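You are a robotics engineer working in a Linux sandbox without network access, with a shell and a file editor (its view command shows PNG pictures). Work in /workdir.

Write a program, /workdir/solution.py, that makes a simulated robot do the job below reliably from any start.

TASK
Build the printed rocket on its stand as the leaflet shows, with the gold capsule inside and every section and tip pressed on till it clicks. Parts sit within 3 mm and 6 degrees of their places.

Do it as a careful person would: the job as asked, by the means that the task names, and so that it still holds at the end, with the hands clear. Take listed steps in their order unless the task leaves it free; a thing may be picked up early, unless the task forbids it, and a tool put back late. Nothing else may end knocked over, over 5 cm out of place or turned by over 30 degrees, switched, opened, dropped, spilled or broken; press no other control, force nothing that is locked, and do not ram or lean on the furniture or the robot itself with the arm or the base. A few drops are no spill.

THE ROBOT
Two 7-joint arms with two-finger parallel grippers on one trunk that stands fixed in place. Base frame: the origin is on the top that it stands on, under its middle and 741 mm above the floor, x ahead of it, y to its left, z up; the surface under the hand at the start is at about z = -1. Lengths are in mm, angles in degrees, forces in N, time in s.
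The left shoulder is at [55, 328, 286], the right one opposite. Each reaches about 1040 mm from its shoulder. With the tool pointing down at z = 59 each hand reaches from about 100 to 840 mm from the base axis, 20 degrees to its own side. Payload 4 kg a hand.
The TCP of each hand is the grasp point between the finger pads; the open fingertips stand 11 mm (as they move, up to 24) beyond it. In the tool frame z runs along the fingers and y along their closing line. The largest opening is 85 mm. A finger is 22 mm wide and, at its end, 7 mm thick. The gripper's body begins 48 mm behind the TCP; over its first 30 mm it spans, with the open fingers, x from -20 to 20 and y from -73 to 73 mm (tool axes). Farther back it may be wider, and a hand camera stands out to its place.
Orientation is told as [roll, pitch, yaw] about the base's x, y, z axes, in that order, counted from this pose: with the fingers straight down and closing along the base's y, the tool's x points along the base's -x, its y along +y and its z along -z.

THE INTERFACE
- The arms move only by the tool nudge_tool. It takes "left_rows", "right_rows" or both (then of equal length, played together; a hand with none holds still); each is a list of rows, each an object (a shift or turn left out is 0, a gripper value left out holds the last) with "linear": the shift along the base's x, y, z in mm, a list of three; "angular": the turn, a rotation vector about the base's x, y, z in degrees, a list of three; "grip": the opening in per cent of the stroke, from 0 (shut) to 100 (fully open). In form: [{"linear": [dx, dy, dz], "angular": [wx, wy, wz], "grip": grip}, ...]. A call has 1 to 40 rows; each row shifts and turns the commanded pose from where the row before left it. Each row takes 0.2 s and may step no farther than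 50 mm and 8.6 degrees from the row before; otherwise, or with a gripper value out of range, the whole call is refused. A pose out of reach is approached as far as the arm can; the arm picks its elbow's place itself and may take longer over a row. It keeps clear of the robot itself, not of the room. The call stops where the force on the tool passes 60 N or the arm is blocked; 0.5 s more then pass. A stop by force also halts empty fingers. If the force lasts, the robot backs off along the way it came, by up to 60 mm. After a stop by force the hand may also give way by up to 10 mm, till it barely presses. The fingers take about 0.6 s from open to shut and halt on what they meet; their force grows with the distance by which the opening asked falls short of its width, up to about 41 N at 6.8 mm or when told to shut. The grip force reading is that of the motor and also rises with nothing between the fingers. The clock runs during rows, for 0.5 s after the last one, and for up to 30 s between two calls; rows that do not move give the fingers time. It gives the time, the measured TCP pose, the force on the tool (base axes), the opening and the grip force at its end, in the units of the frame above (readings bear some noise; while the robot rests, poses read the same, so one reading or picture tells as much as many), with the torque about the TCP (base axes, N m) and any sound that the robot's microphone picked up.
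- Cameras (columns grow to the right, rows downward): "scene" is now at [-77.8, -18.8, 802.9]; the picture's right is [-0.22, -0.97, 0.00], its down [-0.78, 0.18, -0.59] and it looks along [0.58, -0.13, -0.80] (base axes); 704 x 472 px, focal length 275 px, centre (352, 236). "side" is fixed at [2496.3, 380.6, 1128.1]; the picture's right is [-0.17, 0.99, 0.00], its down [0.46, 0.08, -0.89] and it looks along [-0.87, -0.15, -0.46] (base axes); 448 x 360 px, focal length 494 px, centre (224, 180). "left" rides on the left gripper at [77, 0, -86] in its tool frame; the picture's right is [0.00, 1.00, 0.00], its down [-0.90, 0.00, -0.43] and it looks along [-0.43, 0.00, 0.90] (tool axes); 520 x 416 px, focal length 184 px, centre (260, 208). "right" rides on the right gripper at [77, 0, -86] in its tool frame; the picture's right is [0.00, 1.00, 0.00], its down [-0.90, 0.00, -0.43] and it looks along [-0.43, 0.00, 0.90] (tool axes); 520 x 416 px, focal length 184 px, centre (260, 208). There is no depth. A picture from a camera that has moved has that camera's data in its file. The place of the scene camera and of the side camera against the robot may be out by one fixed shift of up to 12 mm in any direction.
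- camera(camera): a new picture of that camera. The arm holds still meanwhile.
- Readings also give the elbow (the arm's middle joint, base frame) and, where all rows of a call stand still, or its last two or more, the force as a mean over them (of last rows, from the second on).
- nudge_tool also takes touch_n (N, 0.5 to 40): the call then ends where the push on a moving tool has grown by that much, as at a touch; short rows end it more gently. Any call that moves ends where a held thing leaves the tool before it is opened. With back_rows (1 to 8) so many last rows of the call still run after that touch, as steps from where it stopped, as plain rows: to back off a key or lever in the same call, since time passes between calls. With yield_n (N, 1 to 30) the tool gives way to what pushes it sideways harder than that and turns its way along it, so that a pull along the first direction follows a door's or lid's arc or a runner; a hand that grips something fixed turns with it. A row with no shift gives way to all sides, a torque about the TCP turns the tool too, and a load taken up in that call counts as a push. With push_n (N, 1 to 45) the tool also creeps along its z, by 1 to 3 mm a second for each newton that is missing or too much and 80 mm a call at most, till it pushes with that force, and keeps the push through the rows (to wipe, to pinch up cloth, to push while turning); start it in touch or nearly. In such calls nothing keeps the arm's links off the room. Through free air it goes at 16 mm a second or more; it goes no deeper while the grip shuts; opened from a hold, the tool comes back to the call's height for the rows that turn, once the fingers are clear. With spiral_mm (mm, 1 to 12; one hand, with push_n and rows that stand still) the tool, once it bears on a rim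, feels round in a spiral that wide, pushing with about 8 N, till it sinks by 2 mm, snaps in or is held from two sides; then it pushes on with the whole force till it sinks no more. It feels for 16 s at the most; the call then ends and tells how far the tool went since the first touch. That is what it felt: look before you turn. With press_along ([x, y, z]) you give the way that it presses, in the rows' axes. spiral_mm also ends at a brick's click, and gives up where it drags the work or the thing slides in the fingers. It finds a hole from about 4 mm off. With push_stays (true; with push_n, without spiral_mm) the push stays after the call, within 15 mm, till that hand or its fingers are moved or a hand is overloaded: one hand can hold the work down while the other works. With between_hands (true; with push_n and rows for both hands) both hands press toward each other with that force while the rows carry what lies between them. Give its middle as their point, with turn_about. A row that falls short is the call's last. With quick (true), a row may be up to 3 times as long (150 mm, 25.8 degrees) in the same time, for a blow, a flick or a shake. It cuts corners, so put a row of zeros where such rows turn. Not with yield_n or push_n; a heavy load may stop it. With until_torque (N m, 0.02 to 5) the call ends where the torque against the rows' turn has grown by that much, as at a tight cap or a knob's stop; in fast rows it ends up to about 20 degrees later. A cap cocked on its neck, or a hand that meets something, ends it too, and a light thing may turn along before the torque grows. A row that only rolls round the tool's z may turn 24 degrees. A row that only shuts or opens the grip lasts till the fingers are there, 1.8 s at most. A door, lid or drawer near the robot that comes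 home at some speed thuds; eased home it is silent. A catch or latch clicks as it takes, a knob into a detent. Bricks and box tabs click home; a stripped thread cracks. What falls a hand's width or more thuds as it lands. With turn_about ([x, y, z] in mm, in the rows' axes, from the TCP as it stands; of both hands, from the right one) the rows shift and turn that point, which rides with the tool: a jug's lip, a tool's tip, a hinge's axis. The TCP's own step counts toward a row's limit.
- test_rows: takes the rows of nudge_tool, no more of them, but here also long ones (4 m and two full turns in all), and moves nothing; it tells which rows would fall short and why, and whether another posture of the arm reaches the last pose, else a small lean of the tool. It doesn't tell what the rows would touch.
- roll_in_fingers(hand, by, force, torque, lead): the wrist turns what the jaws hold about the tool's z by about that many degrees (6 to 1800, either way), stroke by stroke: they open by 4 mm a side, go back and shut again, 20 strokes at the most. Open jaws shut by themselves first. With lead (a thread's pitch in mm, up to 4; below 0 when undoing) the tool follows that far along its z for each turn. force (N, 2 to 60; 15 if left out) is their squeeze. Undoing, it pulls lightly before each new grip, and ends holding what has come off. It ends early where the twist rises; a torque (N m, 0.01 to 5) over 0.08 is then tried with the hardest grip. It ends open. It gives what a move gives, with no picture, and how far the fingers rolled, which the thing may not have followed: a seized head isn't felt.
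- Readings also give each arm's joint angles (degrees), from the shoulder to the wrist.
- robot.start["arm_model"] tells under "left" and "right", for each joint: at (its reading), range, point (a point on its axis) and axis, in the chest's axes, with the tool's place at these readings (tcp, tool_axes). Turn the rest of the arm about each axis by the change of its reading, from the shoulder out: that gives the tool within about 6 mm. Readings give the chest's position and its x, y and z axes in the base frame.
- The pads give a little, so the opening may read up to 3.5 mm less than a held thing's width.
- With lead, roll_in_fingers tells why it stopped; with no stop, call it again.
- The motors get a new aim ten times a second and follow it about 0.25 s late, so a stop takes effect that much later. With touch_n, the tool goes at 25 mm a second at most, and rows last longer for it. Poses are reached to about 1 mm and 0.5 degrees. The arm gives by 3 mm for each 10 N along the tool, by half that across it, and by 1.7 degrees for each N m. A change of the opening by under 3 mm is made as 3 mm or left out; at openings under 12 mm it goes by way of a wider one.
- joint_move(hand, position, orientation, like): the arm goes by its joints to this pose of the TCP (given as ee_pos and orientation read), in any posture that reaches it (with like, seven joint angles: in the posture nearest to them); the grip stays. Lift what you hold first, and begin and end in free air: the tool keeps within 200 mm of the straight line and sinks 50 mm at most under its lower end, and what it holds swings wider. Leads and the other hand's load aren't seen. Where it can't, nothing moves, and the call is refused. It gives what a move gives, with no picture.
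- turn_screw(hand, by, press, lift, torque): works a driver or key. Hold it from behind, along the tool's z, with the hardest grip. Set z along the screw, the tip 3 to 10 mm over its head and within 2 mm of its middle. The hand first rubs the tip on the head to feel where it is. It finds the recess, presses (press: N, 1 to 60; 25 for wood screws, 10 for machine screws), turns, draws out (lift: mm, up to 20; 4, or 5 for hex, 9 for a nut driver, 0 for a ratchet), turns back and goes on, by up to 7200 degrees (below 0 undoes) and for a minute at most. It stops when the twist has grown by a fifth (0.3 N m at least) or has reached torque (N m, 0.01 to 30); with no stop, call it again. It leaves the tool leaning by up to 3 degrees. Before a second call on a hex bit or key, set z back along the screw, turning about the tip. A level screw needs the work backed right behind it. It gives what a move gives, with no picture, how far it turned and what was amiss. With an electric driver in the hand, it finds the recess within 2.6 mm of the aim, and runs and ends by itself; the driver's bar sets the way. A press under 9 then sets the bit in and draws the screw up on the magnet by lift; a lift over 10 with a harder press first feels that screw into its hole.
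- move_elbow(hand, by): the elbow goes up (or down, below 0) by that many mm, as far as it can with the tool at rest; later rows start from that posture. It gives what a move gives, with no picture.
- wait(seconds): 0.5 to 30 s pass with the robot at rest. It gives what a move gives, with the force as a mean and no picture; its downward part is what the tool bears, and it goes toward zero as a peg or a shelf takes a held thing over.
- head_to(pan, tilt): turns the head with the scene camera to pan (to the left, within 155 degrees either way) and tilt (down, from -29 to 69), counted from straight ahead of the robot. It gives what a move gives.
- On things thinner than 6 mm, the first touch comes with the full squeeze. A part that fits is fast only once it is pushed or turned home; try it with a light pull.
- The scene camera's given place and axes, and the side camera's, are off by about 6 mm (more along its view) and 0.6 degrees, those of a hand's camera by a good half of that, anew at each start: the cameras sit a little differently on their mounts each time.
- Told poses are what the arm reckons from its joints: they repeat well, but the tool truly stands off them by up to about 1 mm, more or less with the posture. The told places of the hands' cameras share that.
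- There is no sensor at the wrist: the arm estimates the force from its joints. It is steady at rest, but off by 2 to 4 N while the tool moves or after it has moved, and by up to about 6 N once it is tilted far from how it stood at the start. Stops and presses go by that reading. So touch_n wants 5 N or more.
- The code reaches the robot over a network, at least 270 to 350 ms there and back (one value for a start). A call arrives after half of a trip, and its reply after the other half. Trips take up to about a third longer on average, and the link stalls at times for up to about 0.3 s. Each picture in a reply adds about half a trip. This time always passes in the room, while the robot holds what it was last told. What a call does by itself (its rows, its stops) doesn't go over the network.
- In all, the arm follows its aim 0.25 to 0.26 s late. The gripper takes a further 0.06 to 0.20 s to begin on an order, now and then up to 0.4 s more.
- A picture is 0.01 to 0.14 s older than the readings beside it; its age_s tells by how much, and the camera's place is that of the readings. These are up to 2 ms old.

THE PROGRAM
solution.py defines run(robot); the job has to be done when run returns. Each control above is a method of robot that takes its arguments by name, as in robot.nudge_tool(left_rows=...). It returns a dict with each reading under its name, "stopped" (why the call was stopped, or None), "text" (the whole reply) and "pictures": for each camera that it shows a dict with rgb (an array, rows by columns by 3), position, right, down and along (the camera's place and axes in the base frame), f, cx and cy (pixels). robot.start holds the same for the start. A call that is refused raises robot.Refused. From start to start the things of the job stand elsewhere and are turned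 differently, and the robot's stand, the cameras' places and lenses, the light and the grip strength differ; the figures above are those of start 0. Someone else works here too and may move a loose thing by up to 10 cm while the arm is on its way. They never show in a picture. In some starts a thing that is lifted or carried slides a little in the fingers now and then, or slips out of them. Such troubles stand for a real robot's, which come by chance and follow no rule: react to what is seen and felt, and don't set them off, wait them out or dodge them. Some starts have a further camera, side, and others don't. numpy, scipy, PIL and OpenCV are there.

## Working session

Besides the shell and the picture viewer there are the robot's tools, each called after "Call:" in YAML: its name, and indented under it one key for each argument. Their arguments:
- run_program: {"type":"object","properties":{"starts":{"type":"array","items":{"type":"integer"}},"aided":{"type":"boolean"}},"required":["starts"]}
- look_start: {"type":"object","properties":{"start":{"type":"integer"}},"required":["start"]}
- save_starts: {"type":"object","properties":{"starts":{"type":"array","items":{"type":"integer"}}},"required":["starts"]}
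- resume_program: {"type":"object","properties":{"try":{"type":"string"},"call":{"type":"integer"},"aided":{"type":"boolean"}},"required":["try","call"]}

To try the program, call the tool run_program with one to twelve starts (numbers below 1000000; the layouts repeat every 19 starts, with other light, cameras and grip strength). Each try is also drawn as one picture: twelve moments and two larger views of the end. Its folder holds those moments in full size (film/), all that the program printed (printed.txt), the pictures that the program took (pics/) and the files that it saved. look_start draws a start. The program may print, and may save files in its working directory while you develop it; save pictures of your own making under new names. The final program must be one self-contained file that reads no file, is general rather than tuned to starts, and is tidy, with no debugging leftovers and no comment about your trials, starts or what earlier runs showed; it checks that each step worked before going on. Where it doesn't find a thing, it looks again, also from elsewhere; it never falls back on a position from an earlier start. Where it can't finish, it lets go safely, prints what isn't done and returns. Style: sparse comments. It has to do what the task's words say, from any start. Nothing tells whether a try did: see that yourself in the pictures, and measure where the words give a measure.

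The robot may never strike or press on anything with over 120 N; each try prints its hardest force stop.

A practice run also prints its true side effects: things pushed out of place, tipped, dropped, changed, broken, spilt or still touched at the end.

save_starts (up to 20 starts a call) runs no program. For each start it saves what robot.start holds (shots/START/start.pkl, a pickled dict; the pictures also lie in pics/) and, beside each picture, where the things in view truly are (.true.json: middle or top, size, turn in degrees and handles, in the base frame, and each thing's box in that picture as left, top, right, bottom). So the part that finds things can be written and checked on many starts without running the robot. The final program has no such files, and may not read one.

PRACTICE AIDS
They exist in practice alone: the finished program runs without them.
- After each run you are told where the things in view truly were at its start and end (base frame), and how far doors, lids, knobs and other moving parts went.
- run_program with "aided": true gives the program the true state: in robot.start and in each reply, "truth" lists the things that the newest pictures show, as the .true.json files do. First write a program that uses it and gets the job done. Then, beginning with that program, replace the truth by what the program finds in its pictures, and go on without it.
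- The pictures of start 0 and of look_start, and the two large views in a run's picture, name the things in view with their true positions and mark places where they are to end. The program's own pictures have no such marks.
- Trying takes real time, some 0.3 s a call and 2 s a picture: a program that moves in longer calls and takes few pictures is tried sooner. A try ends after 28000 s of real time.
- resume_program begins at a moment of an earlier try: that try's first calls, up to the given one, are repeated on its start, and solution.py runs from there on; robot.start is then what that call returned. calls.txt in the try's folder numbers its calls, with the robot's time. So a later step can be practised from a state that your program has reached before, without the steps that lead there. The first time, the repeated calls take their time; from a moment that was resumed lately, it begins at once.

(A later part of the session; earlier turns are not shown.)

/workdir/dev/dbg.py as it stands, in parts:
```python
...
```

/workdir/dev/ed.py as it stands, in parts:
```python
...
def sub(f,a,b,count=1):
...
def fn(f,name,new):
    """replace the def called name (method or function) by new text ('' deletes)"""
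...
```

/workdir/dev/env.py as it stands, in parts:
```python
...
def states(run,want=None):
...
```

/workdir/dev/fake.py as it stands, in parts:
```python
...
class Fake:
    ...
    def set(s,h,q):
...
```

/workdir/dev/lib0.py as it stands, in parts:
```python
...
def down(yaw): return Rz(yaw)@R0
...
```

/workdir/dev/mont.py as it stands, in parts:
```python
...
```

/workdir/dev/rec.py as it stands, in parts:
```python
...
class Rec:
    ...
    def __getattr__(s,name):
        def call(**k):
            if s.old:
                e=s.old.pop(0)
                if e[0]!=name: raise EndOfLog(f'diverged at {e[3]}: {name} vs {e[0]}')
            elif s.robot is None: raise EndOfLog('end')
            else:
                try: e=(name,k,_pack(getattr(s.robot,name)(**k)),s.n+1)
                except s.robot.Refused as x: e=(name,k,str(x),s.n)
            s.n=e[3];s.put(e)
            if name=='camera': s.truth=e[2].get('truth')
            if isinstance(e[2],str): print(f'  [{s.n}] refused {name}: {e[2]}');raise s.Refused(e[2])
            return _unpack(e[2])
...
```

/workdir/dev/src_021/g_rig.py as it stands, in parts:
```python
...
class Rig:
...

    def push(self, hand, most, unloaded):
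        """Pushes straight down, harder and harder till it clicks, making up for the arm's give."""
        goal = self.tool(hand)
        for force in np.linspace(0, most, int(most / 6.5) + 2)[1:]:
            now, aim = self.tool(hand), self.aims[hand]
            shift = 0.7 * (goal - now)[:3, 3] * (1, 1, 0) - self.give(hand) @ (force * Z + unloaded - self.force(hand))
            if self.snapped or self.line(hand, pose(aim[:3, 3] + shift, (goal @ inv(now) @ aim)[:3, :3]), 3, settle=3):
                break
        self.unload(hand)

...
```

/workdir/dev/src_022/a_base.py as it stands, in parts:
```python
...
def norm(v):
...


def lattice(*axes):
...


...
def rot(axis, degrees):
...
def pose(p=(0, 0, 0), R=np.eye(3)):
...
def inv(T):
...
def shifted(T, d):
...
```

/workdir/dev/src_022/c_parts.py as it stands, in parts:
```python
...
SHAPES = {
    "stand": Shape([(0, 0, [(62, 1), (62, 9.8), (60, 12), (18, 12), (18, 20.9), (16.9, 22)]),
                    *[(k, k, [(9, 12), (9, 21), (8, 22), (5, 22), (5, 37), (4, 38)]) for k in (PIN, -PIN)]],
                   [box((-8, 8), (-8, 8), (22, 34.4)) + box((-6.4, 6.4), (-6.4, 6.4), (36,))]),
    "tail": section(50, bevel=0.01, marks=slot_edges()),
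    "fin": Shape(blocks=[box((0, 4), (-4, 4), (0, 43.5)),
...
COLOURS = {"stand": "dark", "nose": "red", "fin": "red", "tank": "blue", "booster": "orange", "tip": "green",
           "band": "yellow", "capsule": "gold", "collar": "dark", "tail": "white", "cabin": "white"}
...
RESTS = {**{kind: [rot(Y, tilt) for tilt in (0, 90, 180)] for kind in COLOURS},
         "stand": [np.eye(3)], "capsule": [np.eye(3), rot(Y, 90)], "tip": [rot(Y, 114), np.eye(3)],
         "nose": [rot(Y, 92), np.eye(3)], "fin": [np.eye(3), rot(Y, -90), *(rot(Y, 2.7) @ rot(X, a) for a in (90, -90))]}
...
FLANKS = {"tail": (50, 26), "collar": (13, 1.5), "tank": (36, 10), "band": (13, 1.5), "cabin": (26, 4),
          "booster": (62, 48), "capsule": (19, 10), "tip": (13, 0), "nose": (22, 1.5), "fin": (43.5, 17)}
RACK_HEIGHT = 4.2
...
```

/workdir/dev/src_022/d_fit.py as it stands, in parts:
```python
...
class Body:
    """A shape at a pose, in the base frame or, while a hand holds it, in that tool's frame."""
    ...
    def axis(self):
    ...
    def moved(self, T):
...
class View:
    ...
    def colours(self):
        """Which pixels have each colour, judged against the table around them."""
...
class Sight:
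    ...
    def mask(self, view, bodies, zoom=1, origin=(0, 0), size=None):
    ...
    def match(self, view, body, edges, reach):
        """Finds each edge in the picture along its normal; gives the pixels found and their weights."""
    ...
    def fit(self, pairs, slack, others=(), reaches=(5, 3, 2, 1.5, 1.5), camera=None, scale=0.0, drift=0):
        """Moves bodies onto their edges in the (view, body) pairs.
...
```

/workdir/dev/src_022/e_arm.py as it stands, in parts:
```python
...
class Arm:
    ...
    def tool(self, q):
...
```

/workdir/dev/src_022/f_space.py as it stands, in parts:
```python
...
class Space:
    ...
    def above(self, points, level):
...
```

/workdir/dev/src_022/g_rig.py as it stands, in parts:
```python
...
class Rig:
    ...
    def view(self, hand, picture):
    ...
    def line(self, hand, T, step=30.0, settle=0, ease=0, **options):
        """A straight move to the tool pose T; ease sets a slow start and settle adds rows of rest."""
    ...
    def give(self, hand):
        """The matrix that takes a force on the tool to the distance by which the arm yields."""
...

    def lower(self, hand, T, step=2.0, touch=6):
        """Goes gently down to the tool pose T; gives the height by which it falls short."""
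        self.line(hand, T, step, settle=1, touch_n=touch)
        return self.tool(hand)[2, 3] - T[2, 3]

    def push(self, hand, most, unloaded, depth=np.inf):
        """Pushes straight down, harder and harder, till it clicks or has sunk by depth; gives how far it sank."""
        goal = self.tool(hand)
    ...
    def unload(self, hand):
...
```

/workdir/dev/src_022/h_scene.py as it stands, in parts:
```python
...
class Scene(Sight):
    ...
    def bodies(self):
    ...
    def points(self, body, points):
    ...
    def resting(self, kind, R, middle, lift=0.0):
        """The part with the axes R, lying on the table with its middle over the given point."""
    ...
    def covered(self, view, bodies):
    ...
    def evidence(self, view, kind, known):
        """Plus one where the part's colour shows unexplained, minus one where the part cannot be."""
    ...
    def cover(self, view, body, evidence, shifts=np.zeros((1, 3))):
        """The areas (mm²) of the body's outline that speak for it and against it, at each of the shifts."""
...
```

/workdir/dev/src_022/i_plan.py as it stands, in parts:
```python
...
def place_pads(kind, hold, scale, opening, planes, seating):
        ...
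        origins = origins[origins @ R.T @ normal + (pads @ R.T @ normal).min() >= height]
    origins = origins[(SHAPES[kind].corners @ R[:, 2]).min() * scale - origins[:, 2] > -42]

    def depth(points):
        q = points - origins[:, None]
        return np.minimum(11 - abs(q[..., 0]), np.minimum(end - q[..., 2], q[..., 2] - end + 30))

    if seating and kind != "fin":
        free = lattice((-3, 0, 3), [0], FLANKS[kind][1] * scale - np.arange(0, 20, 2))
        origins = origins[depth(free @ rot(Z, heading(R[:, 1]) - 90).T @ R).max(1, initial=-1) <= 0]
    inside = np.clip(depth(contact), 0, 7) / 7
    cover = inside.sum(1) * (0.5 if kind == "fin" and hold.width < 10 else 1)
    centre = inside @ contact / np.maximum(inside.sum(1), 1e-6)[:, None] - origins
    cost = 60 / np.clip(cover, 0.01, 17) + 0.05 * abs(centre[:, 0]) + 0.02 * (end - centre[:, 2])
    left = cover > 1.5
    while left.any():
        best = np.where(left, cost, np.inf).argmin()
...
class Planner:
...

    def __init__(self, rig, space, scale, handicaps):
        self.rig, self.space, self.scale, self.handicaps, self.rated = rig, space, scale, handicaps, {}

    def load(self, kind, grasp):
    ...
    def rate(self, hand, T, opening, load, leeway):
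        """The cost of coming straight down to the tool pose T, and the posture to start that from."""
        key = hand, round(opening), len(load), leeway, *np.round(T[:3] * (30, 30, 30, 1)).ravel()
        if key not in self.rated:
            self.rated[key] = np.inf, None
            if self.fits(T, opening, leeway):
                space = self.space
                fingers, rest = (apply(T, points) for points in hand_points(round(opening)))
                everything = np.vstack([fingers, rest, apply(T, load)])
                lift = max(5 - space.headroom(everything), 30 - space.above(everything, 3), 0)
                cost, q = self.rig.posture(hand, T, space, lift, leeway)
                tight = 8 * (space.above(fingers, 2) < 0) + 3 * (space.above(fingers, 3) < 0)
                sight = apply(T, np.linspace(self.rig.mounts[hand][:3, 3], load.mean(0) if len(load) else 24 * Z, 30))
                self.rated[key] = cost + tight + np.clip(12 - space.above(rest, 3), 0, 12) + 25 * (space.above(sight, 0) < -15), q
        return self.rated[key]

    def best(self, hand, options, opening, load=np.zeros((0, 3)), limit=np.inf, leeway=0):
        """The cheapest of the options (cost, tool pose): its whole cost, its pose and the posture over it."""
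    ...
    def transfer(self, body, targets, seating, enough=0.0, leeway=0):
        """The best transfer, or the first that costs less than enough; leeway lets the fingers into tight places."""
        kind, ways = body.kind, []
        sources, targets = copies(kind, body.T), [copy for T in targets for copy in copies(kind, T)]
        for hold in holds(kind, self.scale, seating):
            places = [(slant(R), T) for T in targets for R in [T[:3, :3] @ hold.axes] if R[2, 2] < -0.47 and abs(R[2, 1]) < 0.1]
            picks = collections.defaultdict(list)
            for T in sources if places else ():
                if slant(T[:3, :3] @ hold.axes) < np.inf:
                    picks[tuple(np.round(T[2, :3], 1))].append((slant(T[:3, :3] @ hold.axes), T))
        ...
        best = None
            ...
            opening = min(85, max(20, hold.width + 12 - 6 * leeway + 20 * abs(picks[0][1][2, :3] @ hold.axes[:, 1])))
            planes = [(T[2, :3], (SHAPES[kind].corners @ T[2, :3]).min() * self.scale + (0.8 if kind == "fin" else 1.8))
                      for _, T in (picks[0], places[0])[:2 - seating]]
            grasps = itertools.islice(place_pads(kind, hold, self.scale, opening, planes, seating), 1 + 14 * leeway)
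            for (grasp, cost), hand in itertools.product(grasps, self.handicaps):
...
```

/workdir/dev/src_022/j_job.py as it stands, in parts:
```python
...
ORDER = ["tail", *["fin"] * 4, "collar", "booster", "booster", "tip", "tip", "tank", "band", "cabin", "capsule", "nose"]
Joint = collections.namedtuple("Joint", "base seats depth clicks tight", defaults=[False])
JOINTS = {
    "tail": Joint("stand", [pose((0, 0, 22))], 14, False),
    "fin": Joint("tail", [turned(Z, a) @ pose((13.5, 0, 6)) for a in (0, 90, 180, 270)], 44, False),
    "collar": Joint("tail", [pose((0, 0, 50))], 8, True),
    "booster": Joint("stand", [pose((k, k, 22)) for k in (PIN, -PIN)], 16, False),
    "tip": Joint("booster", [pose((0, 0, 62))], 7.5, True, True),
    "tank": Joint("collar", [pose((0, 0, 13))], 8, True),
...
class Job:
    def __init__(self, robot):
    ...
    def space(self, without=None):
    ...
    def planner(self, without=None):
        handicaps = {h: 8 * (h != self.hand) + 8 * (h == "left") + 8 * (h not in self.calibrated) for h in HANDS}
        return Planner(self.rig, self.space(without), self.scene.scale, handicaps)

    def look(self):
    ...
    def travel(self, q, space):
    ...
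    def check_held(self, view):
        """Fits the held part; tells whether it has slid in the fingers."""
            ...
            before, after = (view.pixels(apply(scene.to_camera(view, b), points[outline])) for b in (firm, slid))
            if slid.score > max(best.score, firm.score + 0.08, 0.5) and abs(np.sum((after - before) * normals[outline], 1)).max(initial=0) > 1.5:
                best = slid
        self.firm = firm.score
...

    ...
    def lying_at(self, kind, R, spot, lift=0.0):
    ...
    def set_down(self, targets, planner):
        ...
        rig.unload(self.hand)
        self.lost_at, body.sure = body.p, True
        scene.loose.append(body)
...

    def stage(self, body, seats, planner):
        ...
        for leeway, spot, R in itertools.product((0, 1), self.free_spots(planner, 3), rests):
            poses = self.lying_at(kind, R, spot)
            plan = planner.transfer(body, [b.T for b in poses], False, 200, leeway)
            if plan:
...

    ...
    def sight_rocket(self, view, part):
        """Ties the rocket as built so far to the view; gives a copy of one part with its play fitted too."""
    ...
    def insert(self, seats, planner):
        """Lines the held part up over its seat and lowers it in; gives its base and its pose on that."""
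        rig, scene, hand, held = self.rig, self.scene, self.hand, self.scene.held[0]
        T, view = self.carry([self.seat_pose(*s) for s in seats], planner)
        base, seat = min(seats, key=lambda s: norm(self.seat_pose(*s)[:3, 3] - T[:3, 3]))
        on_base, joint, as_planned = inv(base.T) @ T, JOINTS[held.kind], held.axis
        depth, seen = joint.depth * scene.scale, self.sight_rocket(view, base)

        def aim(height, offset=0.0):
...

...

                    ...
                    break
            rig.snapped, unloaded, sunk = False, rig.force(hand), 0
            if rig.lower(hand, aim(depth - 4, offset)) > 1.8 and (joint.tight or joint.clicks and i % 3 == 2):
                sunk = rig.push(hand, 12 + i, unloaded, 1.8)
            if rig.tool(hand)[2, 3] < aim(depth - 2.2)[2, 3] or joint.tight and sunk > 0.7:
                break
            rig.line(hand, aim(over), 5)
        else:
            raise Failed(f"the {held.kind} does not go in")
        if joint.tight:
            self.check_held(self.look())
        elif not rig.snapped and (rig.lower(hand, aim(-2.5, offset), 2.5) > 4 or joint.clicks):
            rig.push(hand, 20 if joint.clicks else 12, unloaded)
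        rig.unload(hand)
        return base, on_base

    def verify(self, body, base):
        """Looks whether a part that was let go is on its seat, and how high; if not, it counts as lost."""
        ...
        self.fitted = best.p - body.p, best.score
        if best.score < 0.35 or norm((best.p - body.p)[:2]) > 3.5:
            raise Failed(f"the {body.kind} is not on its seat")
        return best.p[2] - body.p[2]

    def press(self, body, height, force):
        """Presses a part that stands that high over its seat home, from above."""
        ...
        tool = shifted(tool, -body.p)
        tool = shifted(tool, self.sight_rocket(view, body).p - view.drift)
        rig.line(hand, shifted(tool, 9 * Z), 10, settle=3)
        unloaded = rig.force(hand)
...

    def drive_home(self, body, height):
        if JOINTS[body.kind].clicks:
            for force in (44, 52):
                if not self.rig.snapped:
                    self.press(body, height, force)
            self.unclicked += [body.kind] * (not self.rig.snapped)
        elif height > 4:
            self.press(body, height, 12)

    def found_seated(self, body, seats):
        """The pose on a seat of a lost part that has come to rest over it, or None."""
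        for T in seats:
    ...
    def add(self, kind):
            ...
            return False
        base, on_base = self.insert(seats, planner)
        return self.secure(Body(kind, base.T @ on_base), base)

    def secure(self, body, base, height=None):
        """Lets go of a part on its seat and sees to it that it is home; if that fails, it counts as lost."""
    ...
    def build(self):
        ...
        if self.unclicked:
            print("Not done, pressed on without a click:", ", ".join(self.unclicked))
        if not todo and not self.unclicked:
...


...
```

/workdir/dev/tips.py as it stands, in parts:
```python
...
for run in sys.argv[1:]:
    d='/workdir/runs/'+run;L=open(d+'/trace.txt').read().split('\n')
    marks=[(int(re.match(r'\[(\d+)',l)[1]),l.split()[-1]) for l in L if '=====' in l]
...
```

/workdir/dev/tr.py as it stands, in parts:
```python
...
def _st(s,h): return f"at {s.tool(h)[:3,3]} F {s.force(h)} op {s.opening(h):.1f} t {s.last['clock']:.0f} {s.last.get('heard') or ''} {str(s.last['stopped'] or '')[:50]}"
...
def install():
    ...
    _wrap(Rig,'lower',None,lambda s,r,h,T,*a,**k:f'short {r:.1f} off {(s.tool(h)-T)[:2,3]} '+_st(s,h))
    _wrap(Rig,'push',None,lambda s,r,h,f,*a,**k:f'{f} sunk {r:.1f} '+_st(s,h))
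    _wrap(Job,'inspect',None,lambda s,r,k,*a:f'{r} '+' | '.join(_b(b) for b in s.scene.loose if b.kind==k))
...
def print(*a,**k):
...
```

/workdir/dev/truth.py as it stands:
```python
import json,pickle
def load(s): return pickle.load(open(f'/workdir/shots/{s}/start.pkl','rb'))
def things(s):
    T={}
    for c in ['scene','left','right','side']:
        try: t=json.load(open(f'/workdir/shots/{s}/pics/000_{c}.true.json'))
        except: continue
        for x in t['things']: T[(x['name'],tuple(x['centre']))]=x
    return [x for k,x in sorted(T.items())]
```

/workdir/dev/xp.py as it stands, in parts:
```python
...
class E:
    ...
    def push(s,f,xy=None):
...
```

```bash
cd /workdir/runs && grep -A1 "check_held -> True" 02[12]_*/trace.txt | grep "True\|TRUTH" | cut -c1-150 | sed 's/trace.txt//'; cd ../dev && cat > x4.py <<'EOF'
exec(open('/workdir/dev/env.py').read())
import re,sys
for run in sys.argv[1:]:
    L=open(f'/workdir/runs/{run}/trace.txt').read().split('\n')
    ns={int(re.match(r'\[(\d+)',l)[1]) for l in L if 'verify ->' in l or 'not on its seat' in l};out=[]
    for n,S,v in states(run,lambda e:e[0] in ns):
        body=S.built[-1];known=[b for b in S.bodies() if b is not body];best=body.moved(body.T)
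        for h in (0,3,6):
            f=body.moved(shifted(body.T,h*Z));S.fit([(v,f)],{f:[.5,.5,2,0,0,2]},known,(3,2,1.5))
            if f.score>best.score+.02: best=f
        g,b=S.cover(v,best,S.evidence(v,body.kind,known))[:,0]
        m=S.mask(v,[best])>0;m&=~S.covered(v,[]);sh=v.colours[COLOURS[body.kind]][m].mean() if m.any() else -1
        out.append('%s %.2f %d/%d %.0f%%'%(body.kind[:3],best.score,g,b,100*sh))
    print(run,' | '.join(out))
EOF
OMP_NUM_THREADS=1 python3 x4.py 021_start1 021_start3 021_start5 022_start2 022_start4 022_start6
```

```text
021_start0/:[116]  check_held -> True [-21.    0.2  47.6] ax [ -8.2  -0.1 -56.7] score 0.86/0.77
021_start0/:[136]  check_held -> True [41.8 -0.2 30.8] ax [-18.2  -0.3 -54.3] score 0.82/0.73
021_start0/:[160]  check_held -> True [-34.4   0.2  40.8] ax [  9.1  -0.  -56.6] score 0.77/0.53
021_start0/-[161] TRUTH held err [ 0.8 -0.3  0.8] tilt 2/0 fin
021_start1/:[164]  check_held -> True [-36.    0.   71.5] ax [ 28.7   0.2 -49.6] score 0.58/0.46
021_start1/-[165] TRUTH held err [ 0.   1.1 -2.4] tilt 0/0 booster
021_start5/:[419]  check_held -> True [ 8.4 -0.3 25. ] ax [-40.   -0.2 -41. ] score 0.87/0.53
022_start4/:[597]  check_held -> True [-4.3 -0.1 28.1] ax [  7.6  -0.  -56.8] score 0.56/0.45
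022_start4/:[601]  check_held -> True [-7.8 -0.2 28.6] ax [ 17.8  -0.  -54.5] score 0.95/0.37
022_start4/-[602] TRUTH held err [-0.1 -2.  -1.2] tilt 10/12 booster tip
022_start6/:[500]  check_held -> True [-12.2   0.1  15.3] ax [56.8  0.2  7.8] score 0.86/0.54
021_start1 tai 0.83 78/0 84% | fin 0.84 367/0 74% | fin 0.72 173/25 43% | fin 0.78 172/51 48% | fin 0.81 339/0 73% | col 0.61 152/33 88% | boo 0.66 677/0 97% | boo 0.68 644/92 66% | tip 0.85 0/0 85% | tip 0.73 511/83 80% | tan 0.57 2167/21 96% | ban 0.65 1027/0 96% | cab 0.61 857/0 88% | cap 0.73 91/0 73% | nos 0.78 1445/97 95%
021_start3 tai 0.81 0/0 86% | fin 0.92 150/17 49% | fin 0.92 183/21 51% | fin 0.85 265/0 74% | fin 0.79 277/0 74% | col 0.61 141/84 78% | boo 0.70 533/0 100% | boo 0.63 636/0 74% | tip 0.86 0/0 83% | tip 0.68 450/74 80% | tan 0.69 1790/110 92% | ban 0.70 605/56 94% | cab 0.69 447/95 85% | cap 0.76 50/0 77% | nos 0.79 543/29 92%
021_start5 tai 0.78 0/0 84% | fin 0.83 185/26 59% | fin 0.83 176/7 49% | fin 0.73 243/0 57% | fin 0.74 275/0 63% | col 0.57 0/0 98% | boo 0.68 558/55 57% | boo 0.82 767/0 95% | tip 0.67 528/63 84% | tip 0.75 24/0 94% | tan 0.77 2313/66 96% | ban 0.72 905/0 96% | cab 0.70 913/119 87% | cap 0.69 46/0 55% | nos 0.80 502/45 93%
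022_start2 tai 0.80 172/43 60% | fin 0.80 249/0 68% | fin 0.83 295/0 72% | fin 0.84 199/0 76% | fin 0.86 251/0 68% | col 0.70 186/53 78% | boo 0.67 553/0 100% | boo 0.75 547/0 98% | tip 0.81 500/21 93% | tip 0.72 268/0 94% | tan 0.70 1714/0 98% | ban 0.78 988/0 95% | cab 0.69 708/321 61% | cap 0.80 85/0 78% | nos 0.79 1681/39 97%
022_start4 tai 0.86 0/0 81% | fin 0.82 303/0 62% | fin 0.74 311/0 69% | fin 0.71 306/0 70% | fin 0.82 262/0 63% | col 0.63 253/15 92% | boo 0.65 642/9 59% | boo 0.71 722/0 97% | boo 0.23 0/33 65% | tip 0.81 545/47 85% | tip 0.71 310/0 95% | tip 0.68 247/0 92% | tip 0.70 256/0 92% | tip 0.44 0/0 0% | tan 0.69 2188/64 96% | ban 0.68 661/0 96% | cab 0.61 583/36 79% | cap 0.72 112/0 76% | nos 0.82 234/46 94%
022_start6 tai 0.81 22/22 90% | fin 0.81 299/0 67% | fin 0.71 308/0 71% | fin 0.76 287/0 74% | fin 0.70 228/0 72% | col 0.63 129/43 90% | boo 0.75 746/0 99% | boo 0.54 543/6 81% | tip 0.84 496/47 89% | tip 0.77 505/32 88% | tan 0.59 1959/38 92% | ban 0.70 890/0 99% | cab 0.62 1202/0 96% | cap 0.70 79/0 70% | nos 0.76 0/0 95%
```

```bash
cd /workdir/dev && cat ed.py && cat > p1.py <<'EOF'
from ed import *
sub('c','"tip": (13, 0)','"tip": (11, -4)')
fn('g','lower','''    def lower(self, hand, T, step=2.0, touch=6):
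        """Goes gently down to the tool pose T, feeling twice at a touch; gives the height by which it falls short."""
        for _ in range(2):
            if not self.line(hand, T, step, settle=1, touch_n=touch):
                break
        return self.tool(hand)[2, 3] - T[2, 3]
''')
fn('g','push','''    def push(self, hand, along, most, unloaded, step=6.5):
        """Pushes down on the upright through the tool pose along, harder and harder, till it clicks; gives how far it sank."""
        height = self.tool(hand)[2, 3]
        for force in [*np.linspace(0, most, int(most / step) + 2)[1:], most]:
            now, aim = self.tool(hand), self.aims[hand]
            shift = 0.55 * (along - now)[:3, 3] * (1, 1, 0) - self.give(hand) @ (force * Z + unloaded - self.force(hand))
            if self.snapped or self.line(hand, pose(aim[:3, 3] + shift, (along @ inv(now) @ aim)[:3, :3]), 3, settle=3):
                break
        self.line(hand, shifted(along, (self.tool(hand) - along)[2, 3] * Z), 6, settle=1)
        return height - self.tool(hand)[2, 3]
''')
EOF
python3 p1.py && grep -n "push(" src/*.py
```

```text
import re
def sub(f,a,b,count=1):
    p='/workdir/dev/'+(f if f.endswith('.py') else 'src/'+[x for x in __import__('os').listdir('/workdir/dev/src') if x.startswith(f)][0]);s=open(p).read()
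    assert s.count(a)==count,(s.count(a),a[:70]);open(p,'w').write(s.replace(a,b))
def fn(f,name,new):
    """replace the def called name (method or function) by new text ('' deletes)"""
    p='/workdir/dev/src/'+[x for x in __import__('os').listdir('/workdir/dev/src') if x.startswith(f)][0];L=open(p).read().split('\n')
    hits=[i for i,l in enumerate(L) if re.match(r'\s{0,4}def '+name+r'\(',l)];assert len(hits)==1,(name,hits);i=hits[0];ind=len(L[i])-len(L[i].lstrip())
    j=i+1
    while j<len(L) and (not L[j].strip() or len(L[j])-len(L[j].lstrip())>ind): j+=1
    k=j
    while not L[k-1].strip(): k-=1
    L[i:k if new else j]=new.strip('\n').split('\n') if new else []
    open(p,'w').write('\n'.join(L))
src/g_rig.py:99:    def push(self, hand, along, most, unloaded, step=6.5):
src/j_job.py:445:                sunk = rig.push(hand, 12 + i, unloaded, 1.8)
src/j_job.py:454:            rig.push(hand, 20 if joint.clicks else 12, unloaded)
src/j_job.py:487:            rig.push(hand, force, unloaded)
```

```bash
cd /workdir/dev && cat > p1.py <<'EOF'
from ed import *
sub('g','most, unloaded, step=6.5):','most, unloaded):')
sub('g','int(most / step) + 2','int(most / 5) + 2')
sub('i','''    def __init__(self, rig, space, scale, handicaps):
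        self.rig, self.space, self.scale, self.handicaps, self.rated = rig, space, scale, handicaps, {}
''','''    def __init__(self, rig, space, scale, handicaps, least_lift):
        self.rig, self.space, self.scale, self.handicaps, self.least_lift = rig, space, scale, handicaps, least_lift
        self.rated = {}
''')
sub('i','30 - space.above(everything, 3), 0)','30 - space.above(everything, 3), self.least_lift)')
sub('j','self.scene.scale, handicaps)','self.scene.scale, handicaps, 40 * bool(without))')
fn('j','travel','''    def travel(self, q):
        loads = [self.scene.points(b, b.shape.corners[::3]) for b in self.scene.held]
        self.rig.travel(self.hand, q, self.space(), loads)
''')
import re
p='src/j_job.py';s=open(p).read()
s=re.sub(r'self\.travel\(([^\n]*), (self\.space\(\)|planner\.space|space)\)',r'self.travel(\1)',s);open(p,'w').write(s)
sub('j','Joint = collections.namedtuple("Joint", "base seats depth clicks tight", defaults=[False])','''# How a part goes onto its base, and the force with which the fingers that hold it push it down.
SLIDES, CLICKS, TIGHT = 12, 20, 36
Joint = collections.namedtuple("Joint", "base seats depth fit")''')
s=open(p).read()
s=s.replace('7.5, True, True)','7, TIGHT)').replace(', 8, True)',', 8, CLICKS)')
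s=re.sub(r'(\], \d+), False\)',r'\1, SLIDES)',s);open(p,'w').write(s)
sub('j','''            rig.snapped, unloaded, sunk = False, rig.force(hand), 0
            if rig.lower(hand, aim(depth - 4, offset)) > 1.8 and (joint.tight or joint.clicks and i % 3 == 2):
                sunk = rig.push(hand, 12 + i, unloaded, 1.8)
            if rig.tool(hand)[2, 3] < aim(depth - 2.2)[2, 3] or joint.tight and sunk > 0.7:
                break
''','''            unloaded, sunk = rig.force(hand), 0
            if rig.lower(hand, aim(depth - 4, offset)) > 1.8 and (joint.fit == TIGHT or joint.fit == CLICKS and i % 3 == 2):
                sunk = rig.push(hand, aim(0, offset), 14 + i, unloaded)
            if rig.tool(hand)[2, 3] < aim(depth - 2.2)[2, 3] or joint.fit == TIGHT and sunk > 0.7:
                break
''')
sub('j','''        if joint.tight:
            self.check_held(self.look())
        elif not rig.snapped and (rig.lower(hand, aim(-2.5, offset), 2.5) > 4 or joint.clicks):
            rig.push(hand, 20 if joint.clicks else 12, unloaded)
        rig.unload(hand)
''','''        if joint.fit == TIGHT:
            rig.push(hand, aim(0, offset), joint.fit, unloaded)
        elif not rig.snapped and (rig.lower(hand, aim(-2.5, offset), 2.5) > 4 or joint.fit == CLICKS):
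            rig.push(hand, rig.tool(hand), joint.fit, unloaded)
''')
sub('j','''            if slid.score > max(best.score, firm.score + 0.08, 0.5) and abs(np.sum((after - before) * normals[outline], 1)).max(initial=0) > 1.5:
''','''            moved = abs(np.sum((after - before) * normals[outline], 1)).max(initial=0)
            if slid.score > max(best.score, firm.score + 0.08, 0.28 + 0.72 * firm.score, 0.5) and moved > 1.5:
''')
sub('j','''        if best.score < 0.35 or norm((best.p - body.p)[:2]) > 3.5:
''','''        shows = view.colours[COLOURS[body.kind]][(scene.mask(view, [best]) > 0) & ~scene.covered(view, [])]
        if best.score < 0.4 or shows.sum() <= 0.2 * shows.size or norm((best.p - body.p)[:2]) > 3.5:
''')
sub('j','rig.push(hand, force, unloaded)','rig.push(hand, tool, force, unloaded)')
fn('j','drive_home','''    def drive_home(self, body, height):
        if JOINTS[body.kind].fit != SLIDES:
            for force in (44, 52):
                if not self.rig.snapped:
                    self.press(body, height, force)
                    height = self.verify(body)
            self.unclicked += [body.kind] * (not self.rig.snapped)
        elif height > 4:
            self.press(body, height, 12)
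            self.verify(body)
''')
EOF
python3 p1.py && grep -n "travel(\|verify(\|secure(" src/j_job.py
```

```text
52:    def travel(self, q):
54:        self.rig.travel(self.hand, q, self.space(), loads)
58:            self.travel(self.rig.parked[self.hand])
84:        self.travel(q)
115:            rig.travel("left", rig.parked["left"], planner.space)
237:        self.travel(plan.over_source)
300:            self.travel(q)
376:            self.travel(q)
460:    def verify(self, body, base):
498:                    height = self.verify(body)
502:            self.verify(body)
533:            return self.secure(Body(kind, T), None, body.p[2] - T[2, 3])
538:        return self.secure(Body(kind, base.T @ on_base), base)
540:    def secure(self, body, base, height=None):
545:            self.drive_home(body, self.verify(body, base) if height is None else height)
610:        self.travel(self.rig.parked[self.hand])
```

```bash
cd /workdir/dev && cat > p1.py <<'EOF'
from ed import *
sub('j','def verify(self, body, base):','def verify(self, body):')
sub('j','''        self.sight_rocket(view, base)
        for height in''','''        self.sight_rocket(view, body)
        for height in''')
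fn('j','drive_home','''    def drive_home(self, body, height):
        clicks = JOINTS[body.kind].fit != SLIDES
        for force in (44, 52, 0) if clicks else (12, 0):
            if clicks and self.rig.snapped:
                return
            height = self.verify(body) if height is None else height
            if not clicks and height < 4:
                return
            if force:
                self.press(body, height, force)
            height = None
        self.not_home.append(body.kind)
''')
sub('j','self.secure(Body(kind, T), None, body','self.secure(Body(kind, T), body')
sub('j','''        base, on_base = self.insert(seats, planner)
        return self.secure(Body(kind, base.T @ on_base), base)''','''        return self.secure(Body(kind, self.insert(seats, planner)))''')
sub('j','def secure(self, body, base, height=None):','def secure(self, body, height=None):')
sub('j','return base, on_base','return base.T @ on_base')
sub('j','gives its base and its pose on that.','gives its pose there.')
sub('j','self.unclicked','self.not_home',4)
sub('j','Not done, pressed on without a click:','Not done, pressed on but not home:')
sub('tr.py',"lambda s,r,h,f,*a,**k:f'{f} sunk {r:.1f} '+_st(s,h)","lambda s,r,h,T,f,*a,**k:f'{f} sunk {r:.1f} off {(s.tool(h)-T)[:2,3]} '+_st(s,h)")
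sub('rec.py',"print(f'  [{s.n}] refused {name}: {e[2]}');","")
EOF
python3 p1.py && cat two.sh t3.py fake.py && ./two.sh 0
```

```text
#!/bin/bash
export OMP_NUM_THREADS=1; cd /workdir/dev
timeout 560 python3 t3.py $1 0 2 4 6 8 10 12 14 16 18 > o1.txt 2>&1 &
timeout 560 python3 t3.py $1 1 3 5 7 9 11 13 15 17 > o2.txt 2>&1; wait; cat o1.txt o2.txt | uniq
exec(open('env.py').read());exec(open('fake.py').read());exec(open('dbg.py').read())
import sys
LEAF={0:(478,178,92),1:(543,154,87),2:(622,152,91),3:(430,141,90),4:(530,275,88),5:(405,111,95),6:(576,166,100),7:(465,206,94),8:(523,198,103),9:(527,215,106),10:(426,113,87),11:(587,116,84),12:(507,144,95),13:(662,125,91),14:(540,88,90),15:(538,22,-5),16:(531,-125,7),17:(580,197,94),18:(491,119,90)}
def dry(n,seed=0,verbose=False):
    B,s,z0=true_bodies(n);R=Fake(n);R.state['stopped']=None;J=Job(R);S=J.scene;rng=np.random.default_rng(n+100*seed);t0=time.time()
    def fl(v): S.leaflet=[Body(LEAFLET,pose((*LEAF[n][:2],z0),rot(Z,LEAF[n][2])))]
    def fs(v): S.scale,S.floor=s,z0;S.built=[b for b in B if b.kind=='stand'];S.built[0].T[2,3]=z0
    def fm(v,l=0):
        for b in B:
            if b.kind!='stand' and b.kind in S.missing():
                Rr=rot(Z,rng.uniform(0,360))@RESTS[b.kind][0] if b.kind in('tip','nose') else b.T[:3,:3]
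                b=S.resting(b.kind,Rr,S.middle(b),RACK_HEIGHT*(b.kind=='fin'));b.sure=True;S.loose.append(b);S.racks+=S.rack(b)
    S.find_leaflet,S.find_stand,S.find_missing=fl,fs,fm;S.refresh=lambda v:0;S.confirm=lambda *a:True
    def fit(pairs,*a,**k):
        for v,b in pairs: b.score=.8;b.seen=100
    S.fit=fit;out=[];pk=J.pick
    def pick(body,plan,space):
        out.append('%s%s%.0f/%.0f(%.0f)'%(body.kind[:3],'L' if plan.hand=='left' else ':',angle_between(plan.source[:3,2],-Z),angle_between(plan.target[:3,2],-Z),plan.cost));R.width=plan.width;return pk(body,plan,space)
    J.pick=pick;pr=J.press
    def press(b,*a): R.width=0;pr(b,*a);out.append('p%s%.0f'%(J.hand[0],angle_between(J.rig.tool(J.hand)[:3,2],-Z)))
    def push(*a,**k): J.rig.snapped=a[1]>30;return 2
    J.rig.push=push
    def pr2(b,*a):
        if b.kind in('tip','nose'): press(b,*a)
        J.rig.snapped=True
    J.press=pr2
    def insp(kind,spot,body=None): body.sure=True;return True
    J.inspect=insp
    J.rig.lower=(lambda f:lambda h,T,*a:(f(h,T,*a),1.5)[1])(J.rig.lower)
    try: J.build()
    except Failed as e: out.append('FAILED '+str(e))
    print(n,' '.join(o for o in out if verbose or o[0]=='F' or 'L' in o or (o[-1]==')' and float(o[o.index('(')+1:-1])>{'tip':185,'nos':130}.get(o[:3],70))),len([o for o in out if o[-1]==')']),'clock %.0f cpu %.0f'%(R.state['clock'],time.time()-t0),flush=True);return J,R
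if __name__=='__main__':
    for n in map(int,sys.argv[2:]): dry(n,int(sys.argv[1]))
# kinematic stand-in for the robot, for planning checks
from truth import load,things
class Fake:
    class Refused(Exception): pass
    def __init__(s,n):
        s.start=load(n);s.state={k:v for k,v in s.start.items() if k not in('pictures','arm_model')};s.trace=[]
        s.arms={h:Arm(s.start['arm_model'][h],np.array(s.start['chest position'])) for h in HANDS}
    def set(s,h,q):
        T=s.arms[h].tool(q);s.state={**s.state,h+'_joint angles':q.tolist(),h+'_ee_pos':T[:3,3].tolist(),h+'_orientation':Rotation.from_matrix(T[:3,:3]@TOOL_DOWN.T).as_euler('xyz',degrees=True).tolist(),'text':''};return s.state
    def joint_move(s,hand,position,orientation,like):
        q0=np.array(s.state[hand+'_joint angles']);s.trace.append((hand,q0,np.array(like)));s.state['clock']+=1.2+abs(q0-like).max()/20;return s.set(hand,np.array(like))
    def nudge_tool(s,left_rows=None,right_rows=None,**k):
        h='left' if left_rows else 'right';q=np.array(s.state[h+'_joint angles']);T=s.arms[h].tool(q)
        for r in left_rows or right_rows:
            T=pose(T[:3,3]+r.get('linear',0),from_rotvec(r.get('angular',(0,0,0)))@T[:3,:3]);p=s.arms[h].solve(q,T);q=q if p is None else p
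            if 'grip' in r: s.state[h+'_opening']=max(r['grip']*.85,getattr(s,'width',0))
            s.state['clock']+=.2
        s.state['clock']+=.8
        return s.set(h,q)
    def camera(s,camera): return {'pictures':s.start['pictures']}
Traceback (most recent call last):
  File "/workdir/dev/t3.py", line 34, in <module>
    for n in map(int,sys.argv[2:]): dry(n,int(sys.argv[1]))
                                    ~~~^^^^^^^^^^^^^^^^^^^^
  File "/workdir/dev/t3.py", line 30, in dry
    try: J.build()
         ~~~~~~~^^
  File "/workdir/dev/src/j_job.py", line 617, in build
    while todo and self.persist(todo[0], lambda: self.add(todo[0]), 14):
                   ~~~~~~~~~~~~^^^^^^^^^^^^^^^^^^^^^^^^^^^^^^^^^^^^^^^^
  File "/workdir/dev/src/j_job.py", line 576, in persist
    if step():
       ~~~~^^
  File "/workdir/dev/src/j_job.py", line 617, in <lambda>
    while todo and self.persist(todo[0], lambda: self.add(todo[0]), 14):
                                                 ~~~~~~~~^^^^^^^^^
  File "/workdir/dev/src/j_job.py", line 539, in add
    return self.secure(Body(kind, self.insert(seats, planner)))
           ~~~~~~~~~~~^^^^^^^^^^^^^^^^^^^^^^^^^^^^^^^^^^^^^^^^^
  File "/workdir/dev/src/j_job.py", line 546, in secure
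    self.drive_home(body, self.verify(body, base) if height is None else height)
                                            ^^^^
NameError: name 'base' is not defined. Did you mean: 'False'?
Traceback (most recent call last):
  File "/workdir/dev/t3.py", line 34, in <module>
    for n in map(int,sys.argv[2:]): dry(n,int(sys.argv[1]))
                                    ~~~^^^^^^^^^^^^^^^^^^^^
  File "/workdir/dev/t3.py", line 30, in dry
    try: J.build()
         ~~~~~~~^^
  File "/workdir/dev/src/j_job.py", line 617, in build
    while todo and self.persist(todo[0], lambda: self.add(todo[0]), 14):
                   ~~~~~~~~~~~~^^^^^^^^^^^^^^^^^^^^^^^^^^^^^^^^^^^^^^^^
  File "/workdir/dev/src/j_job.py", line 576, in persist
    if step():
       ~~~~^^
  File "/workdir/dev/src/j_job.py", line 617, in <lambda>
    while todo and self.persist(todo[0], lambda: self.add(todo[0]), 14):
                                                 ~~~~~~~~^^^^^^^^^
  File "/workdir/dev/src/j_job.py", line 539, in add
    return self.secure(Body(kind, self.insert(seats, planner)))
           ~~~~~~~~~~~^^^^^^^^^^^^^^^^^^^^^^^^^^^^^^^^^^^^^^^^^
  File "/workdir/dev/src/j_job.py", line 546, in secure
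    self.drive_home(body, self.verify(body, base) if height is None else height)
                                            ^^^^
NameError: name 'base' is not defined. Did you mean: 'False'?
```

```bash
cd /workdir/dev && cat > p1.py <<'EOF'
from ed import *
sub('j','self.drive_home(body, self.verify(body, base) if height is None else height)','self.drive_home(body, height)')
sub('t3.py','J.rig.snapped=a[1]>30','J.rig.snapped=a[2]>40')
sub('t3.py','J.inspect=insp','J.inspect=insp;J.verify=lambda b:1.0')
sub('t3.py',"R.width=plan.width;","R.width=plan.width;out[-1]=out[-1].replace('(',str(inv(plan.grasp)[::2,3].round())*(body.kind=='tip' and plan.cost>100)+'(');")
sub('t3.py',"'tip':185","'tip':100")
EOF
python3 p1.py && python3 -m pyflakes --version; ./two.sh 0
```

```text
Traceback (most recent call last):
  File "/workdir/dev/t3.py", line 34, in <module>
    for n in map(int,sys.argv[2:]): dry(n,int(sys.argv[1]))
                                    ~~~^^^^^^^^^^^^^^^^^^^^
  File "/workdir/dev/t3.py", line 30, in dry
    try: J.build()
         ~~~~~~~^^
  File "/workdir/dev/src/j_job.py", line 617, in build
    while todo and self.persist(todo[0], lambda: self.add(todo[0]), 14):
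                   ~~~~~~~~~~~~^^^^^^^^^^^^^^^^^^^^^^^^^^^^^^^^^^^^^^^^
  File "/workdir/dev/src/j_job.py", line 576, in persist
    if step():
       ~~~~^^
  File "/workdir/dev/src/j_job.py", line 617, in <lambda>
    while todo and self.persist(todo[0], lambda: self.add(todo[0]), 14):
                                                 ~~~~~~~~^^^^^^^^^
  File "/workdir/dev/src/j_job.py", line 537, in add
    if not self.pick(body, plan, planner.space):
           ~~~~~~~~~^^^^^^^^^^^^^^^^^^^^^^^^^^^
  File "/workdir/dev/t3.py", line 18, in pick
    out.append('%s%s%.0f/%.0f(%.0f)'%(body.kind[:3],'L' if plan.hand=='left' else ':',angle_between(plan.source[:3,2],-Z),angle_between(plan.target[:3,2],-Z),plan.cost));R.width=plan.width;out[-1]=out[-1].replace('(',str(inv(plan.grasp)[::2,3].round())*(body.kind=='tip' and plan.cost>100)+'(');return pk(body,plan,space)
                                                                                                                                                                                                                         ~~~~~~~~~~~~~~~~~~~~~~~~~~~~~~~~~~~^^~~~~~~~~~~~~~~~~~~~~~~~~~~~~~~~~~~~
TypeError: can't multiply sequence by non-int of type 'numpy.bool'
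Traceback (most recent call last):
  File "/workdir/dev/t3.py", line 34, in <module>
    for n in map(int,sys.argv[2:]): dry(n,int(sys.argv[1]))
                                    ~~~^^^^^^^^^^^^^^^^^^^^
  File "/workdir/dev/t3.py", line 30, in dry
    try: J.build()
         ~~~~~~~^^
  File "/workdir/dev/src/j_job.py", line 617, in build
    while todo and self.persist(todo[0], lambda: self.add(todo[0]), 14):
                   ~~~~~~~~~~~~^^^^^^^^^^^^^^^^^^^^^^^^^^^^^^^^^^^^^^^^
  File "/workdir/dev/src/j_job.py", line 576, in persist
    if step():
       ~~~~^^
  File "/workdir/dev/src/j_job.py", line 617, in <lambda>
    while todo and self.persist(todo[0], lambda: self.add(todo[0]), 14):
                                                 ~~~~~~~~^^^^^^^^^
  File "/workdir/dev/src/j_job.py", line 537, in add
    if not self.pick(body, plan, planner.space):
           ~~~~~~~~~^^^^^^^^^^^^^^^^^^^^^^^^^^^
  File "/workdir/dev/t3.py", line 18, in pick
    out.append('%s%s%.0f/%.0f(%.0f)'%(body.kind[:3],'L' if plan.hand=='left' else ':',angle_between(plan.source[:3,2],-Z),angle_between(plan.target[:3,2],-Z),plan.cost));R.width=plan.width;out[-1]=out[-1].replace('(',str(inv(plan.grasp)[::2,3].round())*(body.kind=='tip' and plan.cost>100)+'(');return pk(body,plan,space)
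                                                                                                                                                                                                                         ~~~~~~~~~~~~~~~~~~~~~~~~~~~~~~~~~~~^^~~~~~~~~~~~~~~~~~~~~~~~~~~~~~~~~~~~
TypeError: can't multiply sequence by non-int of type 'numpy.bool'
python3.13: No module named pyflakes
```

```bash
cd /workdir/dev && sed -i "s/\*(body.kind=='tip' and plan.cost>100)/*bool(body.kind=='tip' and plan.cost>100)/" t3.py && cat > lint.py <<'EOF'
# undefined global names, unused locals and definitions
import ast,glob,builtins,symtable,re
src=''.join(open(f).read() for f in sorted(glob.glob('/workdir/dev/src/*.py')));top=symtable.symtable(src,'s','exec')
G={s.get_name() for s in top.get_symbols() if s.is_assigned() or s.is_imported() or s.is_namespace()}|set(dir(builtins))
def walk(t):
    for s in t.get_symbols():
        if s.is_global() and s.get_name() not in G: print('undefined',t.get_name(),s.get_name())
    for c in t.get_children(): walk(c)
walk(top);T=ast.parse(src)
for f in ast.walk(T):
    if isinstance(f,ast.FunctionDef):
        used={n.id for n in ast.walk(f) if isinstance(n,ast.Name) and isinstance(n.ctx,ast.Load)}
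        for x in {n.id for n in ast.walk(f) if isinstance(n,ast.Name)}|{a.arg for a in f.args.args}:
            if x not in used and x not in('_','self'): print('unused',f.name,x)
        if len(re.findall(r'\b'+f.name+r'\b',src))<2 and f.name!='run': print('uncalled',f.name)
for i,l in enumerate(src.split('\n')):
    if len(l)>132: print('long',len(l),l.strip()[:50])
EOF
python3 lint.py; sed -i 's/| uniq/| uniq | grep -v "^ "/' two.sh; ./two.sh 0
```

```text
unused insert seat
long 135 own = np.concatenate([line[:, :5], np.broadcast_to
long 140 keep = (margin > 5 - 2 * leeway) & (abs(q - raised
long 133 then, W, over_target = self.best(hand, [(c, T @ gr
long 133 spots = lattice((150, 400, 650, 880), (-520, -290,
long 133 points, normals, outline = scene.visible_edges(vie
long 136 scene.fit([(view, fitted)], {fitted: [0.5, 0.5, 2,
Not done, still to be put on: tip, tank, band, cabin, capsule, nose
0 fin:30/30(78) finL8/8(91) finL0/0(34) finL8/7(58) colL0/0(38) tip:54/60[ 6. 22.](145) 24 clock 666 cpu 77
The rocket is built.
2 boo:45/45(85) tip:56/60[-1. 25.](182) tip:56/60[-1. 25.](181) 17 clock 605 cpu 19
Not done, still to be put on: tip, tank, band, cabin, capsule, nose
4 finL8/8(85) finL8/8(50) colL0/0(33) booL8/8(38) booL30/30(85) tip:54/60[ 7. 24.](186) 23 clock 642 cpu 62
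The rocket is built.
6 tip:59/55[ 5. 25.](149) tip:54/60[ 6. 25.](148) 16 clock 554 cpu 15
The rocket is built.
8 tip:54/60[ 6. 25.](150) tip:54/60[ 6. 25.](147) 16 clock 544 cpu 16
The rocket is built.
10 finL23/23(93) finL8/8(52) finL8/8(58) finL8/8(57) colL0/0(22) booL8/8(26) booL15/15(40) tipL56/60[-0. 25.](177) tip:54/60[ 7. 24.](161) 15 clock 593 cpu 16
The rocket is built.
12 tip:54/60[ 6. 25.](160) tip:61/55[-1. 25.](168) nosL32/60(136) 16 clock 630 cpu 19
The rocket is built.
14 tipL56/60[-1. 25.](214) tipL20/14(77) tipL59/55[ 5. 25.](175) 17 clock 682 cpu 21
The rocket is built.
16 finL0/0(86) finL0/0(47) colL0/0(29) boo:15/15(77) tipL59/55[ 5. 25.](180) tip:59/55[ 5. 25.](167) nos:42/53(147) 15 clock 609 cpu 24
The rocket is built.
18 tip:56/60[ 0. 25.](184) tip:59/55[ 5. 25.](158) 15 clock 526 cpu 15
Not done, still to be put on: tip, tank, band, cabin, capsule, nose
1 boo:45/45(97) tipL56/60[ 1. 25.](208) tipL1/1(54) 24 clock 706 cpu 121
The rocket is built.
3 boo:38/38(91) tip:54/60[ 6. 26.](156) tip:61/55[-2. 25.](172) nos:43/60(193) 15 clock 539 cpu 14
The rocket is built.
5 tip:59/55[ 5. 25.](155) tip:56/60[ 1. 25.](177) 16 clock 568 cpu 17
The rocket is built.
7 tipL59/55[ 4. 25.](185) tip:59/55[ 4. 25.](236) 15 clock 594 cpu 17
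The rocket is built.
9 tip:59/55[ 4. 25.](144) tip:56/60[-1. 25.](192) 16 clock 560 cpu 17
route failed [-112.3  -25.2  -80.7  103.4  154.9  -81.7   36.4] [-76.7 -30.1 -38.9 116.4 -18.4  87.9 132.4] {'armin': -108, 'handin': -225} ends {'handin': -10}
The rocket is built.
11 tip:54/60[ 5. 25.](160) tip:54/60[ 5. 25.](149) 15 clock 531 cpu 17
The rocket is built.
13 tip:54/60[ 7. 24.](143) tip:59/55[ 5. 25.](151) tan:45/45(79) cab:38/37(78) 16 clock 579 cpu 16
The rocket is built.
15 fin:23/23(74) tip:54/60[ 7. 24.](144) tipL24/21[ 7. 15.](113) tipL56/60[ 1. 25.](201) 16 clock 626 cpu 21
The rocket is built.
17 tip:54/60[ 4. 25.](157) tip:56/60[-2. 25.](180) 16 clock 568 cpu 15
```

```bash
cd /workdir/dev && cat > p1.py <<'EOF'
from ed import *
sub('c','"tip": (11, -4)','"tip": (11, -0.5)')
sub('i','free = lattice((-3, 0, 3), [0],','free = lattice(np.array([-0.13, 0, 0.13]) * SHAPES[kind].high[0], [0],')
sub('i','''            planes = [(T[2, :3], (SHAPES[kind].corners @ T[2, :3]).min() * self.scale + (0.8 if kind == "fin" else 1.8))
                      for _, T in (picks[0], places[0])[:2 - seating]]
''','''            start, end, gap = picks[0][1][2], places[0][1][2], 0.8 if kind == "fin" else 1.8
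            planes = [(start[:3], (SHAPES[kind].corners @ start[:3]).min() * self.scale + gap),
                      (end[:3], self.space.floor - end[3] + gap)][:2 - seating]
''')
sub('j','''            poses = self.lying_at(kind, R, spot)
''','''            poses = self.lying_at(kind, R, spot, 7 * (kind == "tip" and R[2, 2] > 0 > body.axis[2]))
''')
sub('j','base, seat = min(seats','base, _ = min(seats')
EOF
python3 p1.py; (OMP_NUM_THREADS=1 python3 t3.py 0 0 4 &  OMP_NUM_THREADS=1 python3 t3.py 0 1 14 2; wait) | grep -v "^ "
```

```text
Not done, still to be put on: tip, tank, band, cabin, capsule, nose
0 fin:30/30(78) finL8/8(91) finL0/0(34) finL8/7(58) colL0/0(38) booL23/23(52) booL23/23(80) tipL59/55[ 6. 25.](170) tipL1/1(34) tipL1/1(25) tipL1/1(25) tipL1/1(25) tipL1/1(25) tipL1/1(25) tipL1/1(25) tipL1/1(25) tipL1/1(25) tipL1/1(25) tipL1/1(25) tipL1/1(25) tipL1/1(25) tipL1/1(25) 24 clock 661 cpu 96
The rocket is built.
4 finL8/8(85) finL8/8(50) colL0/0(33) booL8/8(38) booL23/23(87) tip:54/60[ 7. 25.](192) tip:59/55[ 6. 26.](170) tanL0/0(25) banL15/15(53) cabL15/15(37) capL0/0(31) nosL5/5(74) nos:32/60(136) 17 clock 698 cpu 21
Not done, still to be put on: tip, tank, band, cabin, capsule, nose
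1 boo:45/45(108) tipL56/60[ 1. 25.](212) tipL1/1(54) 25 clock 739 cpu 119
The rocket is built.
14 tipL56/60[-1. 26.](220) tipL20/14(77) tipL59/55[ 5. 25.](178) 17 clock 682 cpu 20
The rocket is built.
2 boo:38/38(89) tip:56/60[-1. 25.](182) tip:56/60[-1. 25.](181) 17 clock 605 cpu 17
```

```bash
cd /workdir/dev && cat > p1.py <<'EOF'
from ed import *
sub('j','''            poses = self.lying_at(kind, R, spot, 7 * (kind == "tip" and R[2, 2] > 0 > body.axis[2]))
            plan = planner.transfer(body, [b.T for b in poses], False, 200, leeway)
            if plan:
                fallback = fallback or (plan, [b.T for b in poses])
                targets = [b.T for b in poses if planner.transfer(b, seats, True, 200)]
''','''            # A lying tip is stood up on the rim of its base, from where it rights itself.
            on_rim = kind == "tip" and R[2, 2] > 0 > body.axis[2]
            poses = self.lying_at(kind, rot(Y, 22 * on_rim) @ R, spot, 2 * on_rim)
            plan = planner.transfer(body, [b.T for b in poses], False, 200, leeway)
            if plan:
                fallback = fallback or (plan, [b.T for b in poses])
                targets = [b.T for b in poses if on_rim or planner.transfer(b, seats, True, 200)]
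''')
sub('j','self.lost_at, body.sure = body.p, True','self.lost_at, body.sure = body.p, any(abs(R[2, 2] - T[2, 2]) < 0.03 for R in RESTS[body.kind])')
sub('t3.py','body.sure=True;return True','body.sure=True;body.T=S.resting(kind,np.eye(3),spot).T;return True')
EOF
python3 p1.py; (OMP_NUM_THREADS=1 python3 t3.py 0 0  &  OMP_NUM_THREADS=1 python3 t3.py 0 1; wait) | grep -v "^ "
```

```text
The rocket is built.
0 fin:30/30(78) finL8/8(91) finL0/0(34) finL8/7(58) colL0/0(38) booL23/23(52) booL23/23(80) tipL59/55[ 6. 25.](170) tipL34/58[-10.  21.](126) tipL5/5(46) tanL8/7(27) banL23/22(62) cabL38/37(91) capL23/22(56) nosL35/60(141) 17 clock 627 cpu 29
The rocket is built.
1 boo:45/45(108) tipL56/60[ 1. 25.](212) tipL34/58[-10.  21.](115) 19 clock 735 cpu 29
```

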